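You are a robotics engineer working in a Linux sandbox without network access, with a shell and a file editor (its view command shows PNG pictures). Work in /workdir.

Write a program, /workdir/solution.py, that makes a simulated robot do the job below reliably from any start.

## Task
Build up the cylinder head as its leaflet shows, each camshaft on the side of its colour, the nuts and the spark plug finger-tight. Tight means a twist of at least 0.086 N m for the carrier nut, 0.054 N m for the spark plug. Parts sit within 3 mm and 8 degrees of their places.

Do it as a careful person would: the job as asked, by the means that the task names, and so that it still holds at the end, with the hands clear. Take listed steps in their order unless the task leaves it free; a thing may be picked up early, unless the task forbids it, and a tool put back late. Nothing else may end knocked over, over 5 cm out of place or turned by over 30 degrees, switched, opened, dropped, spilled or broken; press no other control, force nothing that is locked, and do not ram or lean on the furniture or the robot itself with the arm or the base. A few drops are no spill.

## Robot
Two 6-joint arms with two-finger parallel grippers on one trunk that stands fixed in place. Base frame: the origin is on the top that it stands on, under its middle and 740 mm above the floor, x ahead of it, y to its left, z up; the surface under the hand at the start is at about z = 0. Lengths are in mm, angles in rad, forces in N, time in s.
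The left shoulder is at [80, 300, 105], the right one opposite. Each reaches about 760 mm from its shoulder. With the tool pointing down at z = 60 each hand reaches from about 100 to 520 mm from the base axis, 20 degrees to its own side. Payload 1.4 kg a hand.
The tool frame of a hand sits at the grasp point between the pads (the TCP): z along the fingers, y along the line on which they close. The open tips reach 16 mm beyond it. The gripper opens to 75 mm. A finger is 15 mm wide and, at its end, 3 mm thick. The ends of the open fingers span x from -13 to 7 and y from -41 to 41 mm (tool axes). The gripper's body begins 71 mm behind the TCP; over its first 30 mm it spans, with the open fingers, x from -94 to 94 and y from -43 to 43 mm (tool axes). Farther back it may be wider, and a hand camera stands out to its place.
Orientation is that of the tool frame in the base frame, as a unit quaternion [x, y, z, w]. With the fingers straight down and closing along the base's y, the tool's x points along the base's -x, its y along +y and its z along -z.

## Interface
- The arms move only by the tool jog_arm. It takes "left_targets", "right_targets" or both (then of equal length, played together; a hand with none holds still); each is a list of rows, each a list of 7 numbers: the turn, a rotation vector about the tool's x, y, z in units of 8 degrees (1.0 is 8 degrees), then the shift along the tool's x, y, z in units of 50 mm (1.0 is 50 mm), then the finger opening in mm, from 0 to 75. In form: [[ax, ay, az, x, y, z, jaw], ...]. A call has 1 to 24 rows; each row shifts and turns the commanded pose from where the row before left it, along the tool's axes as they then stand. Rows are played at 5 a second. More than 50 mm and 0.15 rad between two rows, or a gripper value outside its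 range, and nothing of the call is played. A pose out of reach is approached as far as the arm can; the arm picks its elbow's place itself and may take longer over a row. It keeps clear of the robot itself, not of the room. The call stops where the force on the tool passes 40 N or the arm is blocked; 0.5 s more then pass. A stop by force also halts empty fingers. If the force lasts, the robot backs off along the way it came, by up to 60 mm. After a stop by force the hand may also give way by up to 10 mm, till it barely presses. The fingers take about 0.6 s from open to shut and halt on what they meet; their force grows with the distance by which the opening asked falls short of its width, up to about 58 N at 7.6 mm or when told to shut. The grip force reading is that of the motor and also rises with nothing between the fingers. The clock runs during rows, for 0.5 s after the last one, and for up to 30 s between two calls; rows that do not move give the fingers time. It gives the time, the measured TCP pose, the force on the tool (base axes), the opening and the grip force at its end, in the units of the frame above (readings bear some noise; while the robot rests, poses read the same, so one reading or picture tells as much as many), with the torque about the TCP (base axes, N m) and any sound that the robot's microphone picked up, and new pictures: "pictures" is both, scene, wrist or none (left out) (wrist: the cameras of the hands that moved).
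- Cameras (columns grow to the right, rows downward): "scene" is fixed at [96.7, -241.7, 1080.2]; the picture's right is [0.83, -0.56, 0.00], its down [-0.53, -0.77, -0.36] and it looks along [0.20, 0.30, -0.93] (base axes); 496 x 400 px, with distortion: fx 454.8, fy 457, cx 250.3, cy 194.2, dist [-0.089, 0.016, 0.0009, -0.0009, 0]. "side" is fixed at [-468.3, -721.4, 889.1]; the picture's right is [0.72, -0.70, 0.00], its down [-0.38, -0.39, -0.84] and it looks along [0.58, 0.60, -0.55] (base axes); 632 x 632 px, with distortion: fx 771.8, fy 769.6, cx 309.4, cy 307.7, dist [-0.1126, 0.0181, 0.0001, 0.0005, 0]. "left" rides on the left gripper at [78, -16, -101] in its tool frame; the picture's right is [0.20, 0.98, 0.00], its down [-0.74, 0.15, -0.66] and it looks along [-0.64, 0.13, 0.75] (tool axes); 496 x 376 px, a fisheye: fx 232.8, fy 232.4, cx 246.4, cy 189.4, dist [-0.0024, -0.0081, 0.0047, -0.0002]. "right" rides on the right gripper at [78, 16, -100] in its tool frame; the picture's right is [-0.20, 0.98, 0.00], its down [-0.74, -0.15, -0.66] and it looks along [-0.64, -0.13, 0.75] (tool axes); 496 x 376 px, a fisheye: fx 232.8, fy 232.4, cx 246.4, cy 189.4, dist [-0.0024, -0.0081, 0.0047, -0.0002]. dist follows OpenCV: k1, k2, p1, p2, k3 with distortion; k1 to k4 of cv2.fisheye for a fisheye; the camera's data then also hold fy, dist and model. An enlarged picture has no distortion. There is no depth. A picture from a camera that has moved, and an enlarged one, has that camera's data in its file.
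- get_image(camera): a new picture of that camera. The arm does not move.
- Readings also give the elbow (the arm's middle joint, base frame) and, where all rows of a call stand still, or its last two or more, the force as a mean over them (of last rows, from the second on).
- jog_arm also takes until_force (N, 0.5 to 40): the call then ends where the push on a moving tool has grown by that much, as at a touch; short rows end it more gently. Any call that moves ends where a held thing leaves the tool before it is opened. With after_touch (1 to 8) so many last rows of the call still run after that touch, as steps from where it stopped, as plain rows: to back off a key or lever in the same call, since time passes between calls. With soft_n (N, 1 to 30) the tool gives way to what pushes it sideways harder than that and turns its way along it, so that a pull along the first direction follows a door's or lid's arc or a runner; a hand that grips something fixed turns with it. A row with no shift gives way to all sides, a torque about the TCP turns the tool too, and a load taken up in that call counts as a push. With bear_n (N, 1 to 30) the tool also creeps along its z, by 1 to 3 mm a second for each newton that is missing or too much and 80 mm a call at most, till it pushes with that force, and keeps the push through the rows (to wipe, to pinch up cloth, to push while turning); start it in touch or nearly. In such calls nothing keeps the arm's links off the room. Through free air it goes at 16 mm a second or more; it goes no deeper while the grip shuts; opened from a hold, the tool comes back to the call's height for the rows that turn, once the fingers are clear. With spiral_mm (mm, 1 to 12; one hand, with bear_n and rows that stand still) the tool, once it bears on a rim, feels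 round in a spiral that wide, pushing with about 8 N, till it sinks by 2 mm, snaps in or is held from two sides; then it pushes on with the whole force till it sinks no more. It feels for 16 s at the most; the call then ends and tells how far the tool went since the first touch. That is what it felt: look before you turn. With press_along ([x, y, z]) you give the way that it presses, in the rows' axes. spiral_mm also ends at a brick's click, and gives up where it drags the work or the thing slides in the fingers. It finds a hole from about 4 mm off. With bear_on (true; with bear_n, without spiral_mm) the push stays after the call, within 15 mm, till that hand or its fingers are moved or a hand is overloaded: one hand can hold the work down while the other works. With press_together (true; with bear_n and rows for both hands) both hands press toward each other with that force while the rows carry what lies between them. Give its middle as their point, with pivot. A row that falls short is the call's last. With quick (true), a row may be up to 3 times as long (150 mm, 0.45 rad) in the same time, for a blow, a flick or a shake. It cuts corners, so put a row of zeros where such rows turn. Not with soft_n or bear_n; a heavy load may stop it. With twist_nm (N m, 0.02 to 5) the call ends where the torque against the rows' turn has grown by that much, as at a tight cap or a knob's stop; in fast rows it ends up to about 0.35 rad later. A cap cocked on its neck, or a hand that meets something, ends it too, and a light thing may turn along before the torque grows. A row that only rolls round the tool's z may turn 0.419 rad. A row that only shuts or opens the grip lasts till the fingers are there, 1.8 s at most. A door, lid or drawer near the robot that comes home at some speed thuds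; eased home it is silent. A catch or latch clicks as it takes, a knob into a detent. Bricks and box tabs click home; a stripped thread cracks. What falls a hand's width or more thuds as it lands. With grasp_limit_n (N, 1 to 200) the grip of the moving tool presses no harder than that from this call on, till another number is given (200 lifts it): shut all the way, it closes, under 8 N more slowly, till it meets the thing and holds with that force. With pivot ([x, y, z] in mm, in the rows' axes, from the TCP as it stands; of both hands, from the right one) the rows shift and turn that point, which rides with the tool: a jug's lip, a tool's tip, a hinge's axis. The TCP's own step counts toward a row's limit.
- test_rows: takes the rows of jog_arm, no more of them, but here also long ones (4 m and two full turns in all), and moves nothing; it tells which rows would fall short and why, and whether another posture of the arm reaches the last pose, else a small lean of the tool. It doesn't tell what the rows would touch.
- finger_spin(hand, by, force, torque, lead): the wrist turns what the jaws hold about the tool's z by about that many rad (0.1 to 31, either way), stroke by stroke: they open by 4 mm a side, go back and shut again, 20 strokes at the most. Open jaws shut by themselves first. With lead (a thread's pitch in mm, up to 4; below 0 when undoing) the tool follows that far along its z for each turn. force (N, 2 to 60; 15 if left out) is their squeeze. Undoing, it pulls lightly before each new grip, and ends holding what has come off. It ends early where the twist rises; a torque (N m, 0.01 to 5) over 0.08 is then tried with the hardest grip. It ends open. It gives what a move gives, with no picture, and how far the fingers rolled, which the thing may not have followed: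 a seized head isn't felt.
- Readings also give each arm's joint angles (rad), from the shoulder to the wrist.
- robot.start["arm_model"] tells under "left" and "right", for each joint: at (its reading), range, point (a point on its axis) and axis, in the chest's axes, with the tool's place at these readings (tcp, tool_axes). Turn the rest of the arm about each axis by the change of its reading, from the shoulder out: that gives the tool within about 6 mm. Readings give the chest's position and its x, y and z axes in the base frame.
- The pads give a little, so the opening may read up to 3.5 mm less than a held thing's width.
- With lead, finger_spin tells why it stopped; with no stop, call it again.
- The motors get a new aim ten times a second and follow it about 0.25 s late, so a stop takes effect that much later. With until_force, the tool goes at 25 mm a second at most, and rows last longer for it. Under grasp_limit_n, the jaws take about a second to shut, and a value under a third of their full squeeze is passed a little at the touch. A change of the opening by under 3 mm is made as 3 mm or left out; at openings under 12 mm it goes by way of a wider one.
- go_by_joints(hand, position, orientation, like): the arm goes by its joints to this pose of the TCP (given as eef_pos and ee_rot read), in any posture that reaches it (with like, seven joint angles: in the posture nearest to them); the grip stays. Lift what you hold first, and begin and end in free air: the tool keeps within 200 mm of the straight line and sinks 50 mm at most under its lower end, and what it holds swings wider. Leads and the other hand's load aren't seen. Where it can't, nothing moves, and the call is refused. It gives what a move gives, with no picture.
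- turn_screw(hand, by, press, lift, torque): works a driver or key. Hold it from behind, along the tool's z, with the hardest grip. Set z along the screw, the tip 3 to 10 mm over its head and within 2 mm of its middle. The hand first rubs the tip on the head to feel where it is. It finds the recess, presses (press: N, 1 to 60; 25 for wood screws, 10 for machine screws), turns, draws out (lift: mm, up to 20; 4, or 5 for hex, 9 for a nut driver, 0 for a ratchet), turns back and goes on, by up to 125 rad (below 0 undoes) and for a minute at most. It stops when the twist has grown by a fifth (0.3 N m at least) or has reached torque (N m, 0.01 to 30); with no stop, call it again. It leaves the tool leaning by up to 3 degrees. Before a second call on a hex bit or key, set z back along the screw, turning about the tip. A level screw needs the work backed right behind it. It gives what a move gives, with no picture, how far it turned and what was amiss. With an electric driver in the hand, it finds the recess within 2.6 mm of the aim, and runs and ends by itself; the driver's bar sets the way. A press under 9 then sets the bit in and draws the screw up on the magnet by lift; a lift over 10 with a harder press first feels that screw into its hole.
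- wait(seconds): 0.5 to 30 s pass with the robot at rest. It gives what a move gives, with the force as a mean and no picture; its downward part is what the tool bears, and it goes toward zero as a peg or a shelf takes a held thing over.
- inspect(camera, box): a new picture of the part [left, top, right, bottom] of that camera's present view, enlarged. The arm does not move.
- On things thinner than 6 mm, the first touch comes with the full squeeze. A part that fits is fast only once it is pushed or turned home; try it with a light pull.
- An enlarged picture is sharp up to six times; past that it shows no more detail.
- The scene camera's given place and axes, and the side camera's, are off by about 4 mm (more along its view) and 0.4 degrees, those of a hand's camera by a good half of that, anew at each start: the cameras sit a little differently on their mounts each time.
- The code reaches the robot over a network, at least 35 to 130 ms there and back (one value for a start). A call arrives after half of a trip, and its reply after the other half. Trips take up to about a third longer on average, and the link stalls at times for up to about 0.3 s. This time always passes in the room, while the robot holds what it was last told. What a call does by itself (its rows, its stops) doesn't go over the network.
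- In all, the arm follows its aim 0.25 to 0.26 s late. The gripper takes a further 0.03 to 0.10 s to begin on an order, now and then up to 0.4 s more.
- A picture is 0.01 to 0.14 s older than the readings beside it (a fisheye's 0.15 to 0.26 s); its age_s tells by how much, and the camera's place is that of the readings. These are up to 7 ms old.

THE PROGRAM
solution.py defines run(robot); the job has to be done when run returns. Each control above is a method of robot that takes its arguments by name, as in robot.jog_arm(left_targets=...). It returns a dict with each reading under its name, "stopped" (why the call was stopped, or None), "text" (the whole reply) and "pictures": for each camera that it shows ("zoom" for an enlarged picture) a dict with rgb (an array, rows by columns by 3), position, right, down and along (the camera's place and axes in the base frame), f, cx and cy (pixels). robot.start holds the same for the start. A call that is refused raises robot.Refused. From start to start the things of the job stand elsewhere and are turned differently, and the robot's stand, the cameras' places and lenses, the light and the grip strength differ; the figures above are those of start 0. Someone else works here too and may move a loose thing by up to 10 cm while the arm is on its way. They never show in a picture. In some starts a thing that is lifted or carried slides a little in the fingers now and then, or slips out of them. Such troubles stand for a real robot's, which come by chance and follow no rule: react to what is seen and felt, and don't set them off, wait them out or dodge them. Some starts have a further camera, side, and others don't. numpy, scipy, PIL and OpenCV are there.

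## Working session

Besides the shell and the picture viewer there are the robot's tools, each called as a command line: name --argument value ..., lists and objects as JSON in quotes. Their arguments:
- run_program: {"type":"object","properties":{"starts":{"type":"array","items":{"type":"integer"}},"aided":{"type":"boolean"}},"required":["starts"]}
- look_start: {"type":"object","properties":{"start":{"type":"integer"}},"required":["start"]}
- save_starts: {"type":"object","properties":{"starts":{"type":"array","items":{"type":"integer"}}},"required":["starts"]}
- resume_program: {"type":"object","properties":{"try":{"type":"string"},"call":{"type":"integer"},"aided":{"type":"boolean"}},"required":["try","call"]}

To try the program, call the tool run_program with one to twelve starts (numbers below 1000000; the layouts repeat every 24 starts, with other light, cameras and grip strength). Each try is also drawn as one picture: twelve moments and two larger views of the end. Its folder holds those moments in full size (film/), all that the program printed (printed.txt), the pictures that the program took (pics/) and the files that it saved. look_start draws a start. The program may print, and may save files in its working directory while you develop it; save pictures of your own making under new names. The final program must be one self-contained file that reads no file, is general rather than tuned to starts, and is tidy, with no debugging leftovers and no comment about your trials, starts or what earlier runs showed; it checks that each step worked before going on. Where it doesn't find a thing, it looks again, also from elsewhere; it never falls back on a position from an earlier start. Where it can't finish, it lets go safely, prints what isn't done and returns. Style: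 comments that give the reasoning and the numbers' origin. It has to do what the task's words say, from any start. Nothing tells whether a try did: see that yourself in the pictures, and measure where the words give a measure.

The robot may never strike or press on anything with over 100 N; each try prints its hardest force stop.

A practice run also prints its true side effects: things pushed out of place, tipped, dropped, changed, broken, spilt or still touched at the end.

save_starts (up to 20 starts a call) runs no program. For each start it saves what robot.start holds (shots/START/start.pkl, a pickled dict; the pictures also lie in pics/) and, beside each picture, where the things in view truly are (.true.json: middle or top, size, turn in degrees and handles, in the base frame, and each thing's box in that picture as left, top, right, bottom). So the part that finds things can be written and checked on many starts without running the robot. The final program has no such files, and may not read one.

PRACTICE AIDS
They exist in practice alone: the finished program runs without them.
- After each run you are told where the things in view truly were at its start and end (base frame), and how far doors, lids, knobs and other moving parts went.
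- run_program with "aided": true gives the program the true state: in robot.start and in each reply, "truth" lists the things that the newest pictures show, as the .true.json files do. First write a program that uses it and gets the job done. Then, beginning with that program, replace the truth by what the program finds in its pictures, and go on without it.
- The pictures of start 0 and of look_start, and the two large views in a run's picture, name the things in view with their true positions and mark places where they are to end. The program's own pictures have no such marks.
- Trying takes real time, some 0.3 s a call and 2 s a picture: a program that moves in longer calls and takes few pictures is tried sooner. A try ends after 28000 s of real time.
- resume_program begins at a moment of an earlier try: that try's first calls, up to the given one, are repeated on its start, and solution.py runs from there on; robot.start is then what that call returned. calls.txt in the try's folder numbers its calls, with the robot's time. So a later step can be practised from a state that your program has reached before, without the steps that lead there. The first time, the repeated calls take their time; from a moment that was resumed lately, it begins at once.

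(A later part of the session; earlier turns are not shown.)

View /workdir/w/m.png

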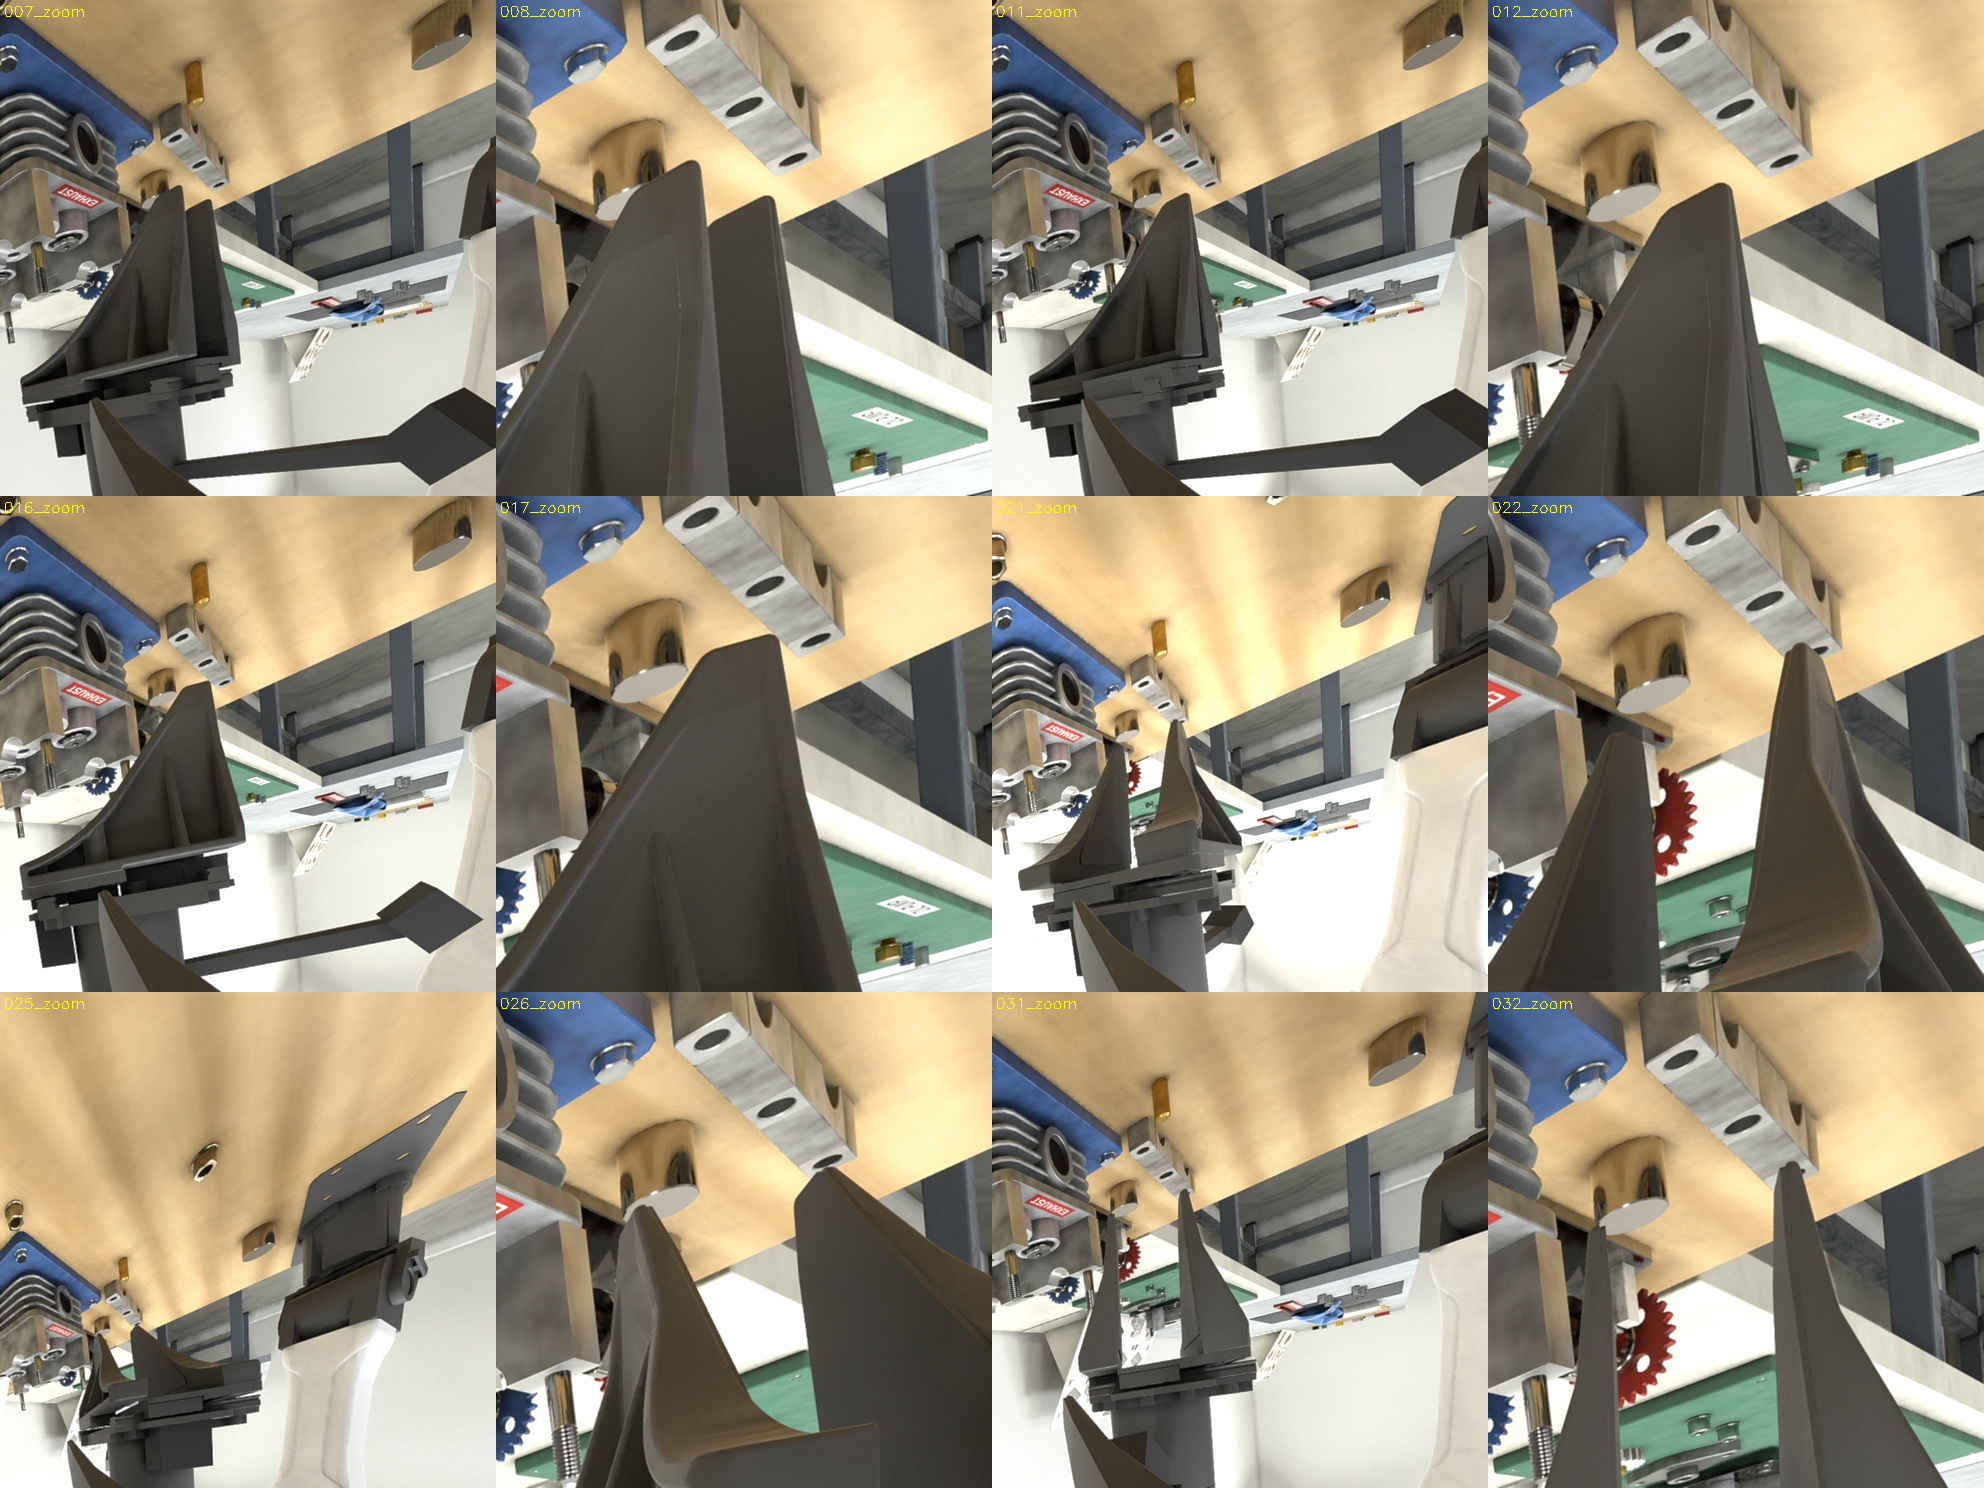

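```bash
cd /workdir; ls; ls w src; cat build.sh; cat src/*.py
```

```text
build.sh
pics
runs
shots
solution.py
src
start0
w
src:
00_head.py
10_geometry.py
20_shape.py
25_models.py
30_view.py

w:
__pycache__
ba.py
cal1.py
cal2.py
cal3.pkl
cal9.pkl
dev.py
fr.py
fr2.py
grid.py
headfit.py
headfit2.py
heads.pkl
heads.py
hf.pkl
hf2.pkl
kin0.py
m.png
m2.png
m3.png
mont.py
plot.py
scenes0.png
scenes12.png
sol.py
tri.py
viz.py
#!/bin/bash
cd /workdir; cat src/*.py > w/sol.py
"""Build up the cylinder head."""
import cv2
import numpy as np
from scipy.spatial import ConvexHull
from scipy.spatial.transform import Rotation


# ---------------------------------------------------------------------------
# Geometry. Poses are 4 x 4 matrices, lengths mm, angles rad.
# ---------------------------------------------------------------------------
DEG = np.pi / 180
EX, EY, EZ = np.eye(3)


def pose(rot=None, pos=(0, 0, 0)):
    T = np.eye(4)
    if rot is not None:
        T[:3, :3] = rot
    T[:3, 3] = pos
    return T


def shift(x=0.0, y=0.0, z=0.0):
    return pose(None, (x, y, z))


def rot_x(a):
    c, s = np.cos(a), np.sin(a)
    return np.array([[1, 0, 0, 0], [0, c, -s, 0], [0, s, c, 0], [0, 0, 0, 1.0]])


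def rot_y(a):
    c, s = np.cos(a), np.sin(a)
    return np.array([[c, 0, s, 0], [0, 1, 0, 0], [-s, 0, c, 0], [0, 0, 0, 1.0]])


def rot_z(a):
    c, s = np.cos(a), np.sin(a)
    return np.array([[c, -s, 0, 0], [s, c, 0, 0], [0, 0, 1, 0], [0, 0, 0, 1.0]])


def inv(T):
    return pose(T[:3, :3].T, -T[:3, :3].T @ T[:3, 3])


def apply(T, points):
    return np.asarray(points, float) @ T[:3, :3].T + T[:3, 3]


def from_step(step):
    """Pose of a step given as (shift, rotation vector)."""
    return pose(cv2.Rodrigues(np.array(step[3:], float))[0], step[:3])


def to_step(T):
    return np.r_[T[:3, 3], Rotation.from_matrix(T[:3, :3]).as_rotvec()]


def norm(v):
    return np.linalg.norm(v, axis=-1)


def unit(v):
    v = np.asarray(v, float)
    return v / (norm(v)[..., None] + 1e-12)


def wrap(a, period=2 * np.pi):
    return (a + period / 2) % period - period / 2


def angle_between(a, b):
    return np.arctan2(norm(np.cross(a, b)), np.dot(a, b))


def turn_onto(a, b):
    """The least turn that takes direction a to direction b."""
    return from_step(np.r_[0, 0, 0, unit(np.cross(a, b)) * angle_between(a, b)])


def heading(T):
    return np.arctan2(T[1, 0], T[0, 0])


# ---------------------------------------------------------------------------
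# Shapes: the edges that a camera sees of a thing, and convex solids that
# serve both to hide edges and to keep the hand clear of it.
# ---------------------------------------------------------------------------
class Solid:
    """The convex hull of some corners."""

    def __init__(self, corners):
        self.corners = np.asarray(corners, float)
        planes = np.unique(ConvexHull(self.corners).equations.round(6), axis=0)
        self.normals, self.offsets = planes[:, :3], planes[:, 3]

    def distance(self, points):
        """How far points lie outside (a lower bound beyond corners); < 0 inside."""
        return (points @ self.normals.T + self.offsets).max(axis=1)

    def hides(self, eye, points, grow):
        """Whether the solid, grown by so much, stands between eye and points."""
        start = self.normals @ eye + self.offsets - grow
        slope = (points - eye) @ self.normals.T
        at = -start / np.where(np.abs(slope) < 1e-9, 1e-9, slope)
        enter = np.where(slope < 0, at, 0).max(axis=1)
        leave = np.where(slope >= 0, at, 1).min(axis=1)
        return np.maximum(enter, 0) < np.minimum(leave, 1)


class Shape:
    """Edge samples (points with tangents), round walls and solids of one thing."""

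    def __init__(self, spacing):
        self.spacing = spacing
        self.points, self.tangents = np.zeros((0, 3)), np.zeros((0, 3))
        self.walls, self.solids = [], []

    def _add(self, points, tangents):
        self.points = np.vstack([self.points, points])
        self.tangents = np.vstack([self.tangents, np.broadcast_to(tangents, points.shape)])

    def _fractions(self, length, least=1):
        n = max(least, int(round(round(length, 0) / self.spacing)))
        return (np.arange(n)[:, None] + 0.5) / n

    def line(self, *corners):
        for a, b in zip(np.array(corners[:-1], float), np.array(corners[1:], float)):
            self._add(a + (b - a) * self._fractions(norm(b - a)), unit(b - a))

    def arc(self, T, radius, start=0.0, end=2 * np.pi):
        """Part of a circle round the z axis of T."""
        a = start + (end - start) * self._fractions(radius * (end - start), 4)
        x, y = T[:3, 0], T[:3, 1]
        self._add(T[:3, 3] + radius * (np.cos(a) * x + np.sin(a) * y), np.cos(a) * y - np.sin(a) * x)

    def box(self, low, high):
        self.solids.append(Solid([(x, y, z) for x in (low[0], high[0]) for y in (low[1], high[1])
                                  for z in (low[2], high[2])]))

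    def prism(self, T, radius, z0, z1, sides=12):
        a = np.arange(sides) * 2 * np.pi / sides
        self.solids.append(Solid(apply(T, [(radius * np.cos(t), radius * np.sin(t), z)
                                           for t in a for z in (z0, z1)])))

    def cylinder(self, T, radius, z0, z1, rims=(True, True)):
        """A cylinder round the z axis of T: its rims, its outline and its solid."""
        for z, shown in zip((z0, z1), rims):
            if shown:
                self.arc(T @ shift(z=z), radius)
        heights = z0 + (z1 - z0) * self._fractions(z1 - z0)
        self.walls.append((T[:3, 3] + heights * T[:3, 2], T[:3, 2], radius))
        self.prism(T, radius, z0, z1, 16)

    def edges(self, eye):
        """The samples that can be seen from eye, given in the shape's own frame."""
        points, tangents = [self.points], [self.tangents]
        for middles, axis, radius in self.walls:
            out = eye - middles[0]
            out -= axis * (out @ axis)
            if norm(out) > 1.5 * radius:
                c = radius / norm(out)
                across = np.sqrt(1 - c * c) * np.cross(axis, unit(out))
                for side in (-1, 1):
                    points.append(middles + radius * (c * unit(out) + side * across))
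                    tangents.append(np.broadcast_to(axis, middles.shape))
        points, tangents = np.vstack(points), np.vstack(tangents)
        seen = ~self.hides(eye, points, -0.25)
        return points[seen], tangents[seen]

    def hides(self, eye, points, grow):
        hidden = np.zeros(len(points), bool)
        for solid in self.solids:
            hidden |= solid.hides(eye, points, grow)
        return hidden

    def distance(self, points):
        return np.min([solid.distance(points) for solid in self.solids], axis=0)

    @property
    def corners(self):
        return np.vstack([solid.corners for solid in self.solids])


# ---------------------------------------------------------------------------
# The kit, measured from enlarged pictures. The head's frame lies on the table
# under the spark plug, x toward the INLET label, y toward the sprockets.
# ---------------------------------------------------------------------------
PLATE_HALF, PLATE_TOP, DECK_TOP = 88.0, 10.0, 60.0
VALVE_X, VALVE_Y, GUIDE_TOP, VALVE_TOP = 38.0, 19.0, 75.0, 79.3
BOSS_TOP = 73.0
WALL_Y, WALL_TOP = 52.0, 98.0
STUD_X, STUD_TOP = 61.0, 129.0
SIGNS = (-1, 1)


def head_shape():
    s = Shape(3.0)
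    s.box((-PLATE_HALF, -PLATE_HALF, 0), (PLATE_HALF, PLATE_HALF, PLATE_TOP))
    s.box((-73, -62, 0), (73, 62, DECK_TOP))
    s.cylinder(np.eye(4), 12.8, DECK_TOP, BOSS_TOP, (False, True))
    s.arc(shift(z=BOSS_TOP), 5.3)
    saddle = 10.35
    for a in SIGNS:
        s.line((a * PLATE_HALF, -78, 9.4), (a * PLATE_HALF, 78, 9.4))
        s.line((-78, a * PLATE_HALF, 9.4), (78, a * PLATE_HALF, 9.4))
        s.line(*[(a * x, y, DECK_TOP) for x, y in ((59, -25), (59, 25), (71, 25), (71, -25), (59, -25))])
        y0, y1 = a * WALL_Y - 8, a * WALL_Y + 8
        s.arc(shift(0, a * WALL_Y, WALL_TOP), 5.45)
        s.box((-71, y0, DECK_TOP), (71, y1, WALL_TOP - saddle))
        for x0, x1 in ((-71, -VALVE_X - saddle), (saddle - VALVE_X, VALVE_X - saddle), (VALVE_X + saddle, 71)):
            s.box((x0, y0, DECK_TOP), (x1, y1, WALL_TOP))
            s.line(*[(x, y, WALL_TOP) for x, y in ((x0, y0), (x1, y0), (x1, y1), (x0, y1), (x0, y0))])
        for b in SIGNS:
            s.cylinder(shift(b * STUD_X, a * WALL_Y), 3.85, WALL_TOP, STUD_TOP, (False, True))
            for y in (y0, y1):
                s.arc(shift(b * VALVE_X, y, WALL_TOP) @ rot_x(np.pi / 2), saddle, np.pi, 2 * np.pi)
            valve = shift(b * VALVE_X, a * VALVE_Y)
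            s.cylinder(valve, 17.3, DECK_TOP, GUIDE_TOP, (False, True))
            s.arc(valve @ shift(z=GUIDE_TOP), 13.4)
            s.cylinder(valve, 9.45, VALVE_TOP - 3, VALVE_TOP, (False, True))
    return s


# ---------------------------------------------------------------------------
# Pictures, and fitting shapes to their edges.
# ---------------------------------------------------------------------------
def camera_pose(picture):
    axes = np.array([picture["right"], picture["down"], picture["along"]], float).T
    u, _, vt = np.linalg.svd(axes)
    return pose(u @ vt, picture["position"])


class View:
    """An enlarged picture (a pinhole view) and the best known pose of its camera."""
    DIRECTIONS = 12

    def __init__(self, picture, camera, screens=()):
        self.rgb = np.asarray(picture["rgb"])
        self.f = float(picture["f"])
        self.centre = np.array([picture["cx"], picture["cy"]], float)
        self.size = np.array(self.rgb.shape[1::-1])
        self.camera = camera
        self.screens = list(screens)          # (shape, pose) of what may stand in the way
        # The root evens out the contrast of edges in shadow and in light.
        tone = cv2.GaussianBlur(np.sqrt(self.rgb.astype(np.float32) * 255), (0, 0), 0.7)
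        self.gx = cv2.Scharr(tone, cv2.CV_32F, 1, 0, scale=1 / 32)
        self.gy = cv2.Scharr(tone, cv2.CV_32F, 0, 1, scale=1 / 32)
        self._maps = {}

    def project(self, points):
        local = apply(inv(self.camera), points)
        return self.centre + self.f * local[..., :2] / np.maximum(local[..., 2:], 1e-3)

    def inside(self, pixels, margin=2):
        return ((pixels >= margin) & (pixels <= self.size - 1 - margin)).all(axis=-1)

    def ray(self, pixels):
        xy = (np.asarray(pixels, float) - self.centre) / self.f
        return unit(np.concatenate([xy, np.ones_like(xy[..., :1])], axis=-1)) @ self.camera[:3, :3].T

    def on_plane(self, pixels, z):
        eye, ray = self.camera[:3, 3], self.ray(pixels)
        return eye + ray * (z - eye[2]) / np.minimum(ray[..., 2:], -1e-3)

    def scale(self, point):
        """Pixels to the millimetre at a point."""
        return self.f / max(apply(inv(self.camera), point)[2], 1e-3)

    def unhidden(self, points, grow=1.0):
        seen = np.ones(len(points), bool)
        for shape, T in self.screens:
            back = inv(T)
            seen &= ~shape.hides(apply(back, self.camera[:3, 3]), apply(back, points), grow)
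        return seen

    def outline(self, shape, T):
        """A shape's visible edge samples: own points, pixels, and normals in the picture."""
        points, tangents = shape.edges(apply(inv(T), self.camera[:3, 3]))
        world = apply(T, points)
        pixels = self.project(world)
        along = unit(self.project(world + 0.1 * tangents @ T[:3, :3].T) - pixels)
        keep = self.inside(pixels)
        keep[keep] = self.unhidden(world[keep])
        return points[keep], pixels[keep], along[keep, ::-1] * (1, -1)

    def _slopes(self, pixels):
        flat = pixels.reshape(len(pixels), -1, 2).astype(np.float32)
        return [cv2.remap(g, flat, None, cv2.INTER_LINEAR).reshape(*pixels.shape[:-1], 3)
                for g in (self.gx, self.gy)]

    def nearest_edges(self, pixels, normals, reach):
        """For each sample the offset of the best edge along its normal, and its strength (0..1)."""
        steps = np.arange(-reach - 0.5, reach + 0.75, 0.5)
        tangents = normals[:, ::-1] * (-1, 1)
        grid = (pixels[:, None, None] + steps[:, None, None] * normals[:, None, None]
                + np.array([-1.5, 0, 1.5])[:, None] * tangents[:, None, None])
        gx, gy = (g.mean(axis=2) for g in self._slopes(grid))
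        across = norm(gx * normals[:, None, :1] + gy * normals[:, None, 1:])
        along = norm(gx * tangents[:, None, :1] + gy * tangents[:, None, 1:])
        before, at, after = across[:, :-2], across[:, 1:-1], across[:, 2:]
        # An edge counts by how far its slope across outweighs twice its slope along;
        # the grain of the pictures reaches about 2.
        clear = np.maximum(at - 2 * along[:, 1:-1] - 1.5, 0)
        strength = np.where((at >= before) & (at > after), clear / (clear + 4), 0)
        best = np.argmax(strength * np.exp(-0.5 * (steps[1:-1] / (0.7 * reach)) ** 2), axis=1)
        i = np.arange(len(best)), best
        bend = np.minimum(before[i] - 2 * at[i] + after[i], -1e-6)
        return steps[1:-1][best] + np.clip(0.25 * (before[i] - after[i]) / bend, -0.5, 0.5), strength[i]

    def support(self, shape, T, within=0.3):
        """The share of a shape's visible samples with an edge within so many mm, and their count."""
        _, pixels, normals = self.outline(shape, T)
        if len(pixels) < 8:
            return 0.0, len(pixels)
        reach = max(1.0, round(2 * within * self.scale(T[:3, 3])) / 2)
        _, strength = self.nearest_edges(pixels, normals, reach)
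        return float(np.minimum(strength / 0.4, 1).mean()), len(pixels)

    def edge_maps(self, spread):
        """For each direction, how much better an edge of it is near a pixel than is usual there."""
        if spread not in self._maps:
            maps = []
            xx, xy, yy = ((a * b).sum(axis=2) for a, b in
                          ((self.gx, self.gx), (self.gx, self.gy), (self.gy, self.gy)))
            disc = cv2.getStructuringElement(cv2.MORPH_ELLIPSE, (2 * spread + 1,) * 2)
            for k in range(self.DIRECTIONS):
                c, s = np.cos(k * np.pi / self.DIRECTIONS), np.sin(k * np.pi / self.DIRECTIONS)
                across = np.maximum(c * c * xx + 2 * c * s * xy + s * s * yy, 0)
                clear = np.maximum(np.sqrt(across) - 2 * np.sqrt(np.maximum(xx + yy - across, 0)) - 1.5, 0)
                near = cv2.GaussianBlur(cv2.dilate(clear / (clear + 4), disc), (0, 0), 0.5 + spread / 2)
                maps.append(near - 0.7 * cv2.blur(near, (12 * spread + 9,) * 2))
            self._maps[spread] = np.array(maps)
        return self._maps[spread]

    def slide(self, shape, T, reach, spread):
        """How well the outline fits at each shift of up to reach pixels: an array, rows down."""
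        _, pixels, normals = self.outline(shape, T)
        score = np.zeros((2 * reach + 1,) * 2, np.float32)
        maps = self.edge_maps(spread)
        kinds = np.round(np.arctan2(normals[:, 1], normals[:, 0]) * self.DIRECTIONS / np.pi).astype(int)
        for (x, y), kind in zip(np.round(pixels).astype(int), kinds % self.DIRECTIONS):
            x0, y0 = max(x - reach, 0), max(y - reach, 0)
            part = maps[kind, y0:y + reach + 1, x0:x + reach + 1]
            x0, y0 = x0 - x + reach, y0 - y + reach
            score[y0:y0 + part.shape[0], x0:x0 + part.shape[1]] += part
        return score / max(len(pixels), 8)


def peaks(score, count, apart):
    """The best local maxima of a score map as (value, (x, y) from the map's middle)."""
    tops = np.argwhere(score >= cv2.dilate(score, np.ones((2 * apart + 1,) * 2, np.uint8)))
    values = score[tuple(tops.T)]
    return [(float(values[i]), tops[i, ::-1] - np.array(score.shape[::-1]) // 2)
            for i in np.argsort(-values)[:count]]


def fit(views, shape, T, spread, reaches, start=None):
    """Move a shape onto the edges in some views.

    T is where it is expected and spread how far off that may be (three shifts, three turns, in
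    its own axes); reaches are the distances in mm over which edges are sought, round by round.
    Gives the pose and its information matrix from the pictures alone.
    """
    prior = np.diag(1 / np.square(spread))
    now = T if start is None else start
    information = np.zeros((6, 6))
    for reach in reaches:
        slopes, misses, weights, widths = [], [], [], []
        for view in views:
            points, pixels, normals = view.outline(shape, now)
            if len(points) < 6:
                continue
            in_pixels = max(1.5, round(2 * reach * view.scale(now[:3, 3])) / 2)
            miss, strength = view.nearest_edges(pixels, normals, in_pixels)
            to_camera = inv(view.camera) @ now
            local = apply(to_camera, points)
            pull = np.c_[normals, -(normals * local[:, :2]).sum(axis=1) / local[:, 2]]
            pull = (pull * view.f / local[:, 2:]) @ to_camera[:3, :3]
            slopes.append(np.c_[pull, np.cross(points, pull)])
            misses.append(miss)
            weights.append(strength)
            widths.append(np.full(len(miss), max(0.5, in_pixels / 4)))
        if not slopes:
            break
        slopes, misses, weights, widths = map(np.concatenate, (slopes, misses, weights, widths))
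        off, step = to_step(inv(T) @ now), np.zeros(6)
        for slack in (4, 2, 1, 1, 1):
            w = weights / (1 + ((misses - slopes @ step) / (slack * widths)) ** 2) ** 2 / (2 * widths) ** 2
            information = slopes.T @ (slopes * w[:, None])
            step = np.linalg.solve(information + prior, slopes.T @ (w * misses) - prior @ off)
        now = now @ from_step(step)
    return now, information
```

```bash
cd /workdir; cat w/dev.py; cat w/ba.py; cat w/viz.py; cat w/mont.py; cat w/cal2.py
```

```text
"""development helpers (not part of the final program)"""
import numpy as np, pickle, json, cv2, glob
from scipy.spatial.transform import Rotation as Ro
np.set_printoptions(precision=2,suppress=True,linewidth=170)
def rx(a): c,s=np.cos(a),np.sin(a); return np.array([[1,0,0],[0,c,-s],[0,s,c]])
def ry(a): c,s=np.cos(a),np.sin(a); return np.array([[c,0,s],[0,1,0],[-s,0,c]])
def rz(a): c,s=np.cos(a),np.sin(a); return np.array([[c,-s,0],[s,c,0],[0,0,1]])
def pose(R=np.eye(3),p=(0,0,0)):
    T=np.eye(4);T[:3,:3]=R;T[:3,3]=p;return T
def inv(T): return pose(T[:3,:3].T,-T[:3,:3].T@T[:3,3])
BASE={'left':np.array([60,300,105.]),'right':np.array([60,-300,105.])}
LO=np.array([-2.58,-1.536,0.035,-1.536,-1.536,-2.059]);HI=np.array([2.58,2.059,3.054,1.536,1.536,2.059])
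def fk(u,h):
    th=u[1]+u[2];ph=th+u[3]
    w=np.array([20.,0,0])+ry(u[1])@[0,0,264]+ry(th)@[-60,0,245]+ry(ph)@[0,0,74]
    R=rz(u[0])@ry(ph)@rx(u[4])@rz(u[5])
    return pose(R,BASE[h]+rz(u[0])@w+R@[44,0,166.3])
def ik(T,h):
    R=T[:3,:3];w=T[:3,3]-R@[44,0,166.3]-BASE[h]
    psi=np.arctan2(w[1],w[0]);M=rz(-psi)@R
    ph=np.arctan2(M[0,2],M[2,2])%(2*np.pi);be=-np.arcsin(M[1,2]);ro=np.arctan2(M[1,0],M[1,1])
    x=np.hypot(w[0],w[1])-20-74*np.sin(ph);z=w[2]-74*np.cos(ph)
    L=np.hypot(60,245);d2=x*x+z*z;c=(d2-264**2-L*L)/(2*264*L)
    if abs(c)>1: return None
    e=np.arccos(c);q2=np.arctan2(x,z)-np.arctan2(L*np.sin(e),264+L*np.cos(e));q4=e+np.arctan2(60,245)
    return np.array([psi,q2,q4,ph-q2-q4,be,ro])
def ok(u,m=0): return u is not None and (u>LO+m).all() and (u<HI-m).all()
def read(r,h): return pose(Ro.from_quat(r[h+'_ee_rot']).as_matrix(),r[h+'_eef_pos'])
def joints(r,h):
    q=np.array(r[h+'_joint angles']);s=-1 if h=='left' else 1
    return np.array([s*q[0],q[1],q[3],q[4],s*(q[5]-np.pi/2),s*q[6]])
def down(p,yaw=0,pitch=0,side=0): return pose(rz(yaw)@ry(np.pi-pitch)@rx(side),p)
def row(A,B,jaw):
    D=inv(A)@B
    return [*map(float,Ro.from_matrix(D[:3,:3]).as_rotvec()/np.radians(8)),*map(float,D[:3,3]/50),float(jaw)]
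class Arm:
    def __init__(s,robot,h):
        s.r=robot;s.h=h;s.last=robot.start;s.cmd=read(robot.start,h);s.jaw=75;s.log=[]
    def play(s,Ts,**k):
        for i in range(0,len(Ts),24):
            rows=[];c=s.cmd
            for T in Ts[i:i+24]: rows.append(row(c,T,s.jaw));c=T
            s.last=s.r.jog_arm(**{s.h+'_targets':rows},**k);s.cmd=c
            s.log.append((Ts[i:i+24],{a:b for a,b in s.last.items() if a not in('pictures','text')}))
            if s.last['stopped']: print('STOP',s.last['stopped']);break
        return s.last
    def line(s,T,step=35,**k):
        D=inv(s.cmd)@T;rv=Ro.from_matrix(D[:3,:3]).as_rotvec()
        n=int(max(1,np.ceil(np.linalg.norm(D[:3,3])/step),np.ceil(np.linalg.norm(rv)/0.12)))
        Ts=[s.cmd@pose(Ro.from_rotvec(rv*i/n).as_matrix(),D[:3,3]*i/n) for i in range(1,n+1)]
        bad=[i for i,t in enumerate(Ts) if not ok(ik(t,s.h))]
        if bad: print('unreachable rows',bad,n)
        return s.play(Ts,**k)
    def jmove(s,T,**k):
        a,b=ik(s.cmd,s.h),ik(T,s.h)
        if not ok(b): print('unreachable',T[:3,3],b)
        n=int(max(1,np.ceil(np.abs((b-a)/[.07,.07,.07,.1,.1,.1]).max()),np.ceil(np.linalg.norm(Ro.from_matrix(s.cmd[:3,:3].T@T[:3,:3]).as_rotvec())/.11)))
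        return s.play([fk(a+(b-a)*i/n,s.h) for i in range(1,n+1)],**k)
def campose(p):
    R=np.array([p['right'],p['down'],p['along']]).T;U,_,V=np.linalg.svd(R);return pose(U@V,p['position'])
def rawproj(p,T,X):
    c=(np.atleast_2d(X)-T[:3,3])@T[:3,:3];x=c[:,:2]/c[:,2:];r=np.linalg.norm(x,axis=1,keepdims=True)+1e-9;k=p['dist']
    if p['model']=='fisheye':
        t=np.arctan2(np.linalg.norm(c[:,:2],axis=1,keepdims=True),c[:,2:]);x=c[:,:2]/np.linalg.norm(c[:,:2],axis=1,keepdims=True)*t*(1+k[0]*t**2+k[1]*t**4+k[2]*t**6+k[3]*t**8)
    else: x=x*(1+k[0]*r**2+k[1]*r**4)
    return x*[p['f'],p['fy']]+[p['cx'],p['cy']]
def look(robot,cam,P,rad,Tread=None):
    p=robot.start['pictures'][cam];T=campose(p)
    if Tread is not None: T=Tread@inv(read(robot.start,cam))@T
    P=np.array(P,float);d=P-T[:3,3];d/=np.linalg.norm(d);a=np.cross(d,[1,2,3.]);a/=np.linalg.norm(a);b=np.cross(d,a)
    t=np.linspace(0,2*np.pi,16)[:,None];uv=rawproj(p,T,P+rad*(np.cos(t)*a+np.sin(t)*b));H,W=p['rgb'].shape[:2]
    box=[max(0,int(uv[:,0].min())),max(0,int(uv[:,1].min())),min(W,int(uv[:,0].max())+1),min(H,int(uv[:,1].max())+1)]
    try: return robot.inspect(camera=cam,box=box)['pictures']['zoom']
    except robot.Refused as e: print('refused',box,e)
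def load(path):
    p=json.load(open(path[:-4]+'.json'));p['rgb']=cv2.imread(path)[:,:,::-1].copy();return p
from sol import *
class S2(Shape):
    N={};solid=True
    def __init__(s,sp,key): super().__init__(sp);s.key=key;s.k=0
    def _fractions(self,length,least=1):
        self.k+=1;k=(self.key,self.k)
        if k not in S2.N: S2.N[k]=max(least,int(round(length/self.spacing)))
        n=S2.N[k];return (np.arange(n)[:,None]+.5)/n
def alle(s,eye):
    so=s.solids;s.solids=[];r=s.edges(eye);s.solids=so;return r
def ba(build,P,free,V,Ts,reaches,spread=(20,20,20,.1,.1,.1),psig=3.0,verbose=True):
    P=dict(P);Ts=list(Ts);n=len(free);P00=dict(P)
    for reach in reaches:
        sh=build(P);shd=[build({**P,k:P[k]+.01}) for k in free]
        rows=[]
        for i,(v,T) in enumerate(zip(V,Ts)):
            eye=apply(inv(T),v.camera[:3,3]);pts,tg=alle(sh,eye);w=apply(T,pts);px=v.project(w)
            keep=~sh.hides(eye,pts,-.25)&v.inside(px)&v.unhidden(w)
            if keep.sum()<5: continue
            al=unit(v.project(w+.1*tg@T[:3,:3].T)-px);nr=(al[:,::-1]*(1,-1))[keep]
            ip=max(1.5,round(2*reach*v.scale(apply(T,pts[keep].mean(0))))/2)
            m,st=v.nearest_edges(px[keep],nr,ip)
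            J=np.zeros((keep.sum(),n+6*len(V)))
            for j,s2 in enumerate(shd): J[:,j]=((v.project(apply(T,alle(s2,eye)[0][keep]))-px[keep])*nr).sum(1)/.01
            for j in range(6):
                d=np.zeros(6);d[j]=1e-4;J[:,n+6*i+j]=((v.project(apply(T@from_step(d),pts[keep]))-px[keep])*nr).sum(1)/1e-4
            rows.append((J,m,st,np.full(len(m),max(.5,ip/4))))
        J,m,st,wd=[np.concatenate(x) for x in zip(*rows)]
        pr=np.diag(np.r_[np.full(n,1/psig**2),np.tile(1/np.square(spread),len(V))]);x=np.zeros(J.shape[1])
        for sl in(4,2,1,1,1):
            w=st/(1+((m-J@x)/(sl*wd))**2)**2/(2*wd)**2;A=J.T@(J*w[:,None])+pr;x=np.linalg.solve(A,J.T@(w*m))
        for j,k in enumerate(free): P[k]+=x[j]
        Ts=[T@from_step(x[n+6*i:n+6*i+6]) for i,T in enumerate(Ts)]
    sd=np.sqrt(np.diag(np.linalg.inv(A)))
    if verbose: print('  '.join(f'{k}={P[k]:.2f}({sd[j]:.2f})' for j,k in enumerate(free)), 'med',np.median(np.abs(m)).round(2))
    return P,Ts
import cv2, numpy as np
def draw(view,items,s=1.5,label=None):
    im=cv2.resize(view.rgb[:,:,::-1].copy(),None,fx=s,fy=s,interpolation=cv2.INTER_CUBIC)
    for k,(shape,T) in enumerate(items):
        _,px,n=view.outline(shape,T)
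        if len(px)==0: continue
        m,st=view.nearest_edges(px,n,1.5)
        for p,q in zip(px,st):
            cv2.circle(im,tuple(np.round(((p+.5)*s-.5)*8).astype(int)),8,(0,255,0) if q>.25 else (255,0,255),-1,cv2.LINE_AA,3)
    if label is not None: cv2.putText(im,str(label),(3,16),0,0.5,(0,255,255),1)
    return im
import cv2, numpy as np, sys
def mont(ims, cols, scale=1.0, labels=None):
    ims=[cv2.resize(i,None,fx=scale,fy=scale,interpolation=cv2.INTER_CUBIC if scale>1 else cv2.INTER_AREA) if scale!=1 else i.copy() for i in ims]
    h=max(i.shape[0] for i in ims); w=max(i.shape[1] for i in ims)
    rows=(len(ims)+cols-1)//cols
    out=np.zeros((rows*h,cols*w,3),np.uint8)
    for k,i in enumerate(ims):
        if i.ndim==2: i=cv2.cvtColor(i,cv2.COLOR_GRAY2BGR)
        if labels: cv2.putText(i,str(labels[k]),(3,16),0,0.5,(0,255,255),1)
        out[k//cols*h:k//cols*h+i.shape[0],k%cols*w:k%cols*w+i.shape[1]]=i
    return out
if __name__=='__main__':
    out=sys.argv[1]; cols=int(sys.argv[2]); sc=float(sys.argv[3]); fs=sys.argv[4:]
    cv2.imwrite(out,mont([cv2.imread(f) for f in fs],cols,sc,[f.split('/')[-1][:-4] for f in fs]))
from sol import *
import dev,pickle
from scipy.optimize import least_squares
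Hs=pickle.load(open('heads.pkl','rb'))
def axes(u):
    # points, axes of the six joints and link centres
    A=rot_z(u[0]);P0=np.zeros(3);p1=apply(A,(20,0,0));B=A@rot_y(u[1]);p2=p1+B[:3,:3]@(0,0,264);C=B@rot_y(u[2]);p3=p2+C[:3,:3]@(-60,0,245)
    D=C@rot_y(u[3]);w=p3+D[:3,:3]@(0,0,74);E=D@rot_x(u[4]);F=E@rot_z(u[5])
    return [P0,p1,p2,p3,w,w],[EZ,A[:3,1],A[:3,1],A[:3,1],D[:3,0],E[:3,2]],[(1,(p1+p2)/2,1.3),(2,(p2+p3)/2,.95),(3,w,.45),(4,w+F[:3,:3]@(0,0,20),.4),(5,w+F[:3,:3]@(25,0,80),.7)]
def grav(u):
    P,A,M=axes(u);return np.array([sum(np.cross(c-P[j],(0,0,-9.81*m/1000))@A[j] for k,c,m in M if k>=j) for j in range(6)])
for s in (9,3):
    d=[o for o in pickle.load(open(f'cal{s}.pkl','rb')) if o['sc']>.7]
    mount=inv(dev.read(d[0]['r'],'left'))@d[0]['cam']
    mount=np.mean([inv(dev.read(o['r'],'left'))@o['cam'] for o in d],0);U,_,V=np.linalg.svd(mount[:3,:3]);mount[:3,:3]=U@V
    for o in d:
        o['u']=dev.ik(o['cam']@inv(mount),'left');o['g']=grav(o['u']);o['lag']=o['uc']-o['u']
    if s==9: print(np.array([o['g'] for o in d])[::5])
    for name,use in(('offsets',(1,0,0,0)),('+flex',(1,1,0,0)),('+backlash',(1,1,1,0)),('+gain',(1,1,1,1))):
        def res(x,full=False):
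            H=shift(*Hs[s][:2,3])@from_step([x[0],x[1],x[2],0,0,x[3]]);M=mount@from_step(x[4:10]);r=[]
            for o in d:
                u=o['u']+x[10:16]+x[16:22]*o['g']*use[1]-x[22:28]*np.clip(o['lag']/.012,-1,1)*use[2]+use[3]*x[28:34]*o['u']
                T=dev.fk(u,'left');Tt=H@inv(o['head_in_cam'])@inv(M)
                e=to_step(inv(T)@Tt);r.append(e*[1,1,1,200,200,200])
            if full: return np.array(r)
            return np.r_[np.ravel(r)/.5,x/np.r_[5,5,1,.005,[2]*3,[.004]*3,[.05]*6,[.02]*6,[.01]*6,[.02]*6]]
        x=least_squares(res,np.zeros(34),x_scale=np.r_[[1]*3,.01,[1]*3,[.01]*27]).x;r=res(x,True)
        print(s,name,'rms',r.std(0)*[1,1,1,.286,.286,.286]);print('   head',x[:3],x[3]*57,'mount',x[4:7],x[7:10]*57,'\n   off',x[10:16]*1000,'flex',x[16:22]*1000,'back',x[22:28]*1000,'gain',x[28:34]*1000)
```

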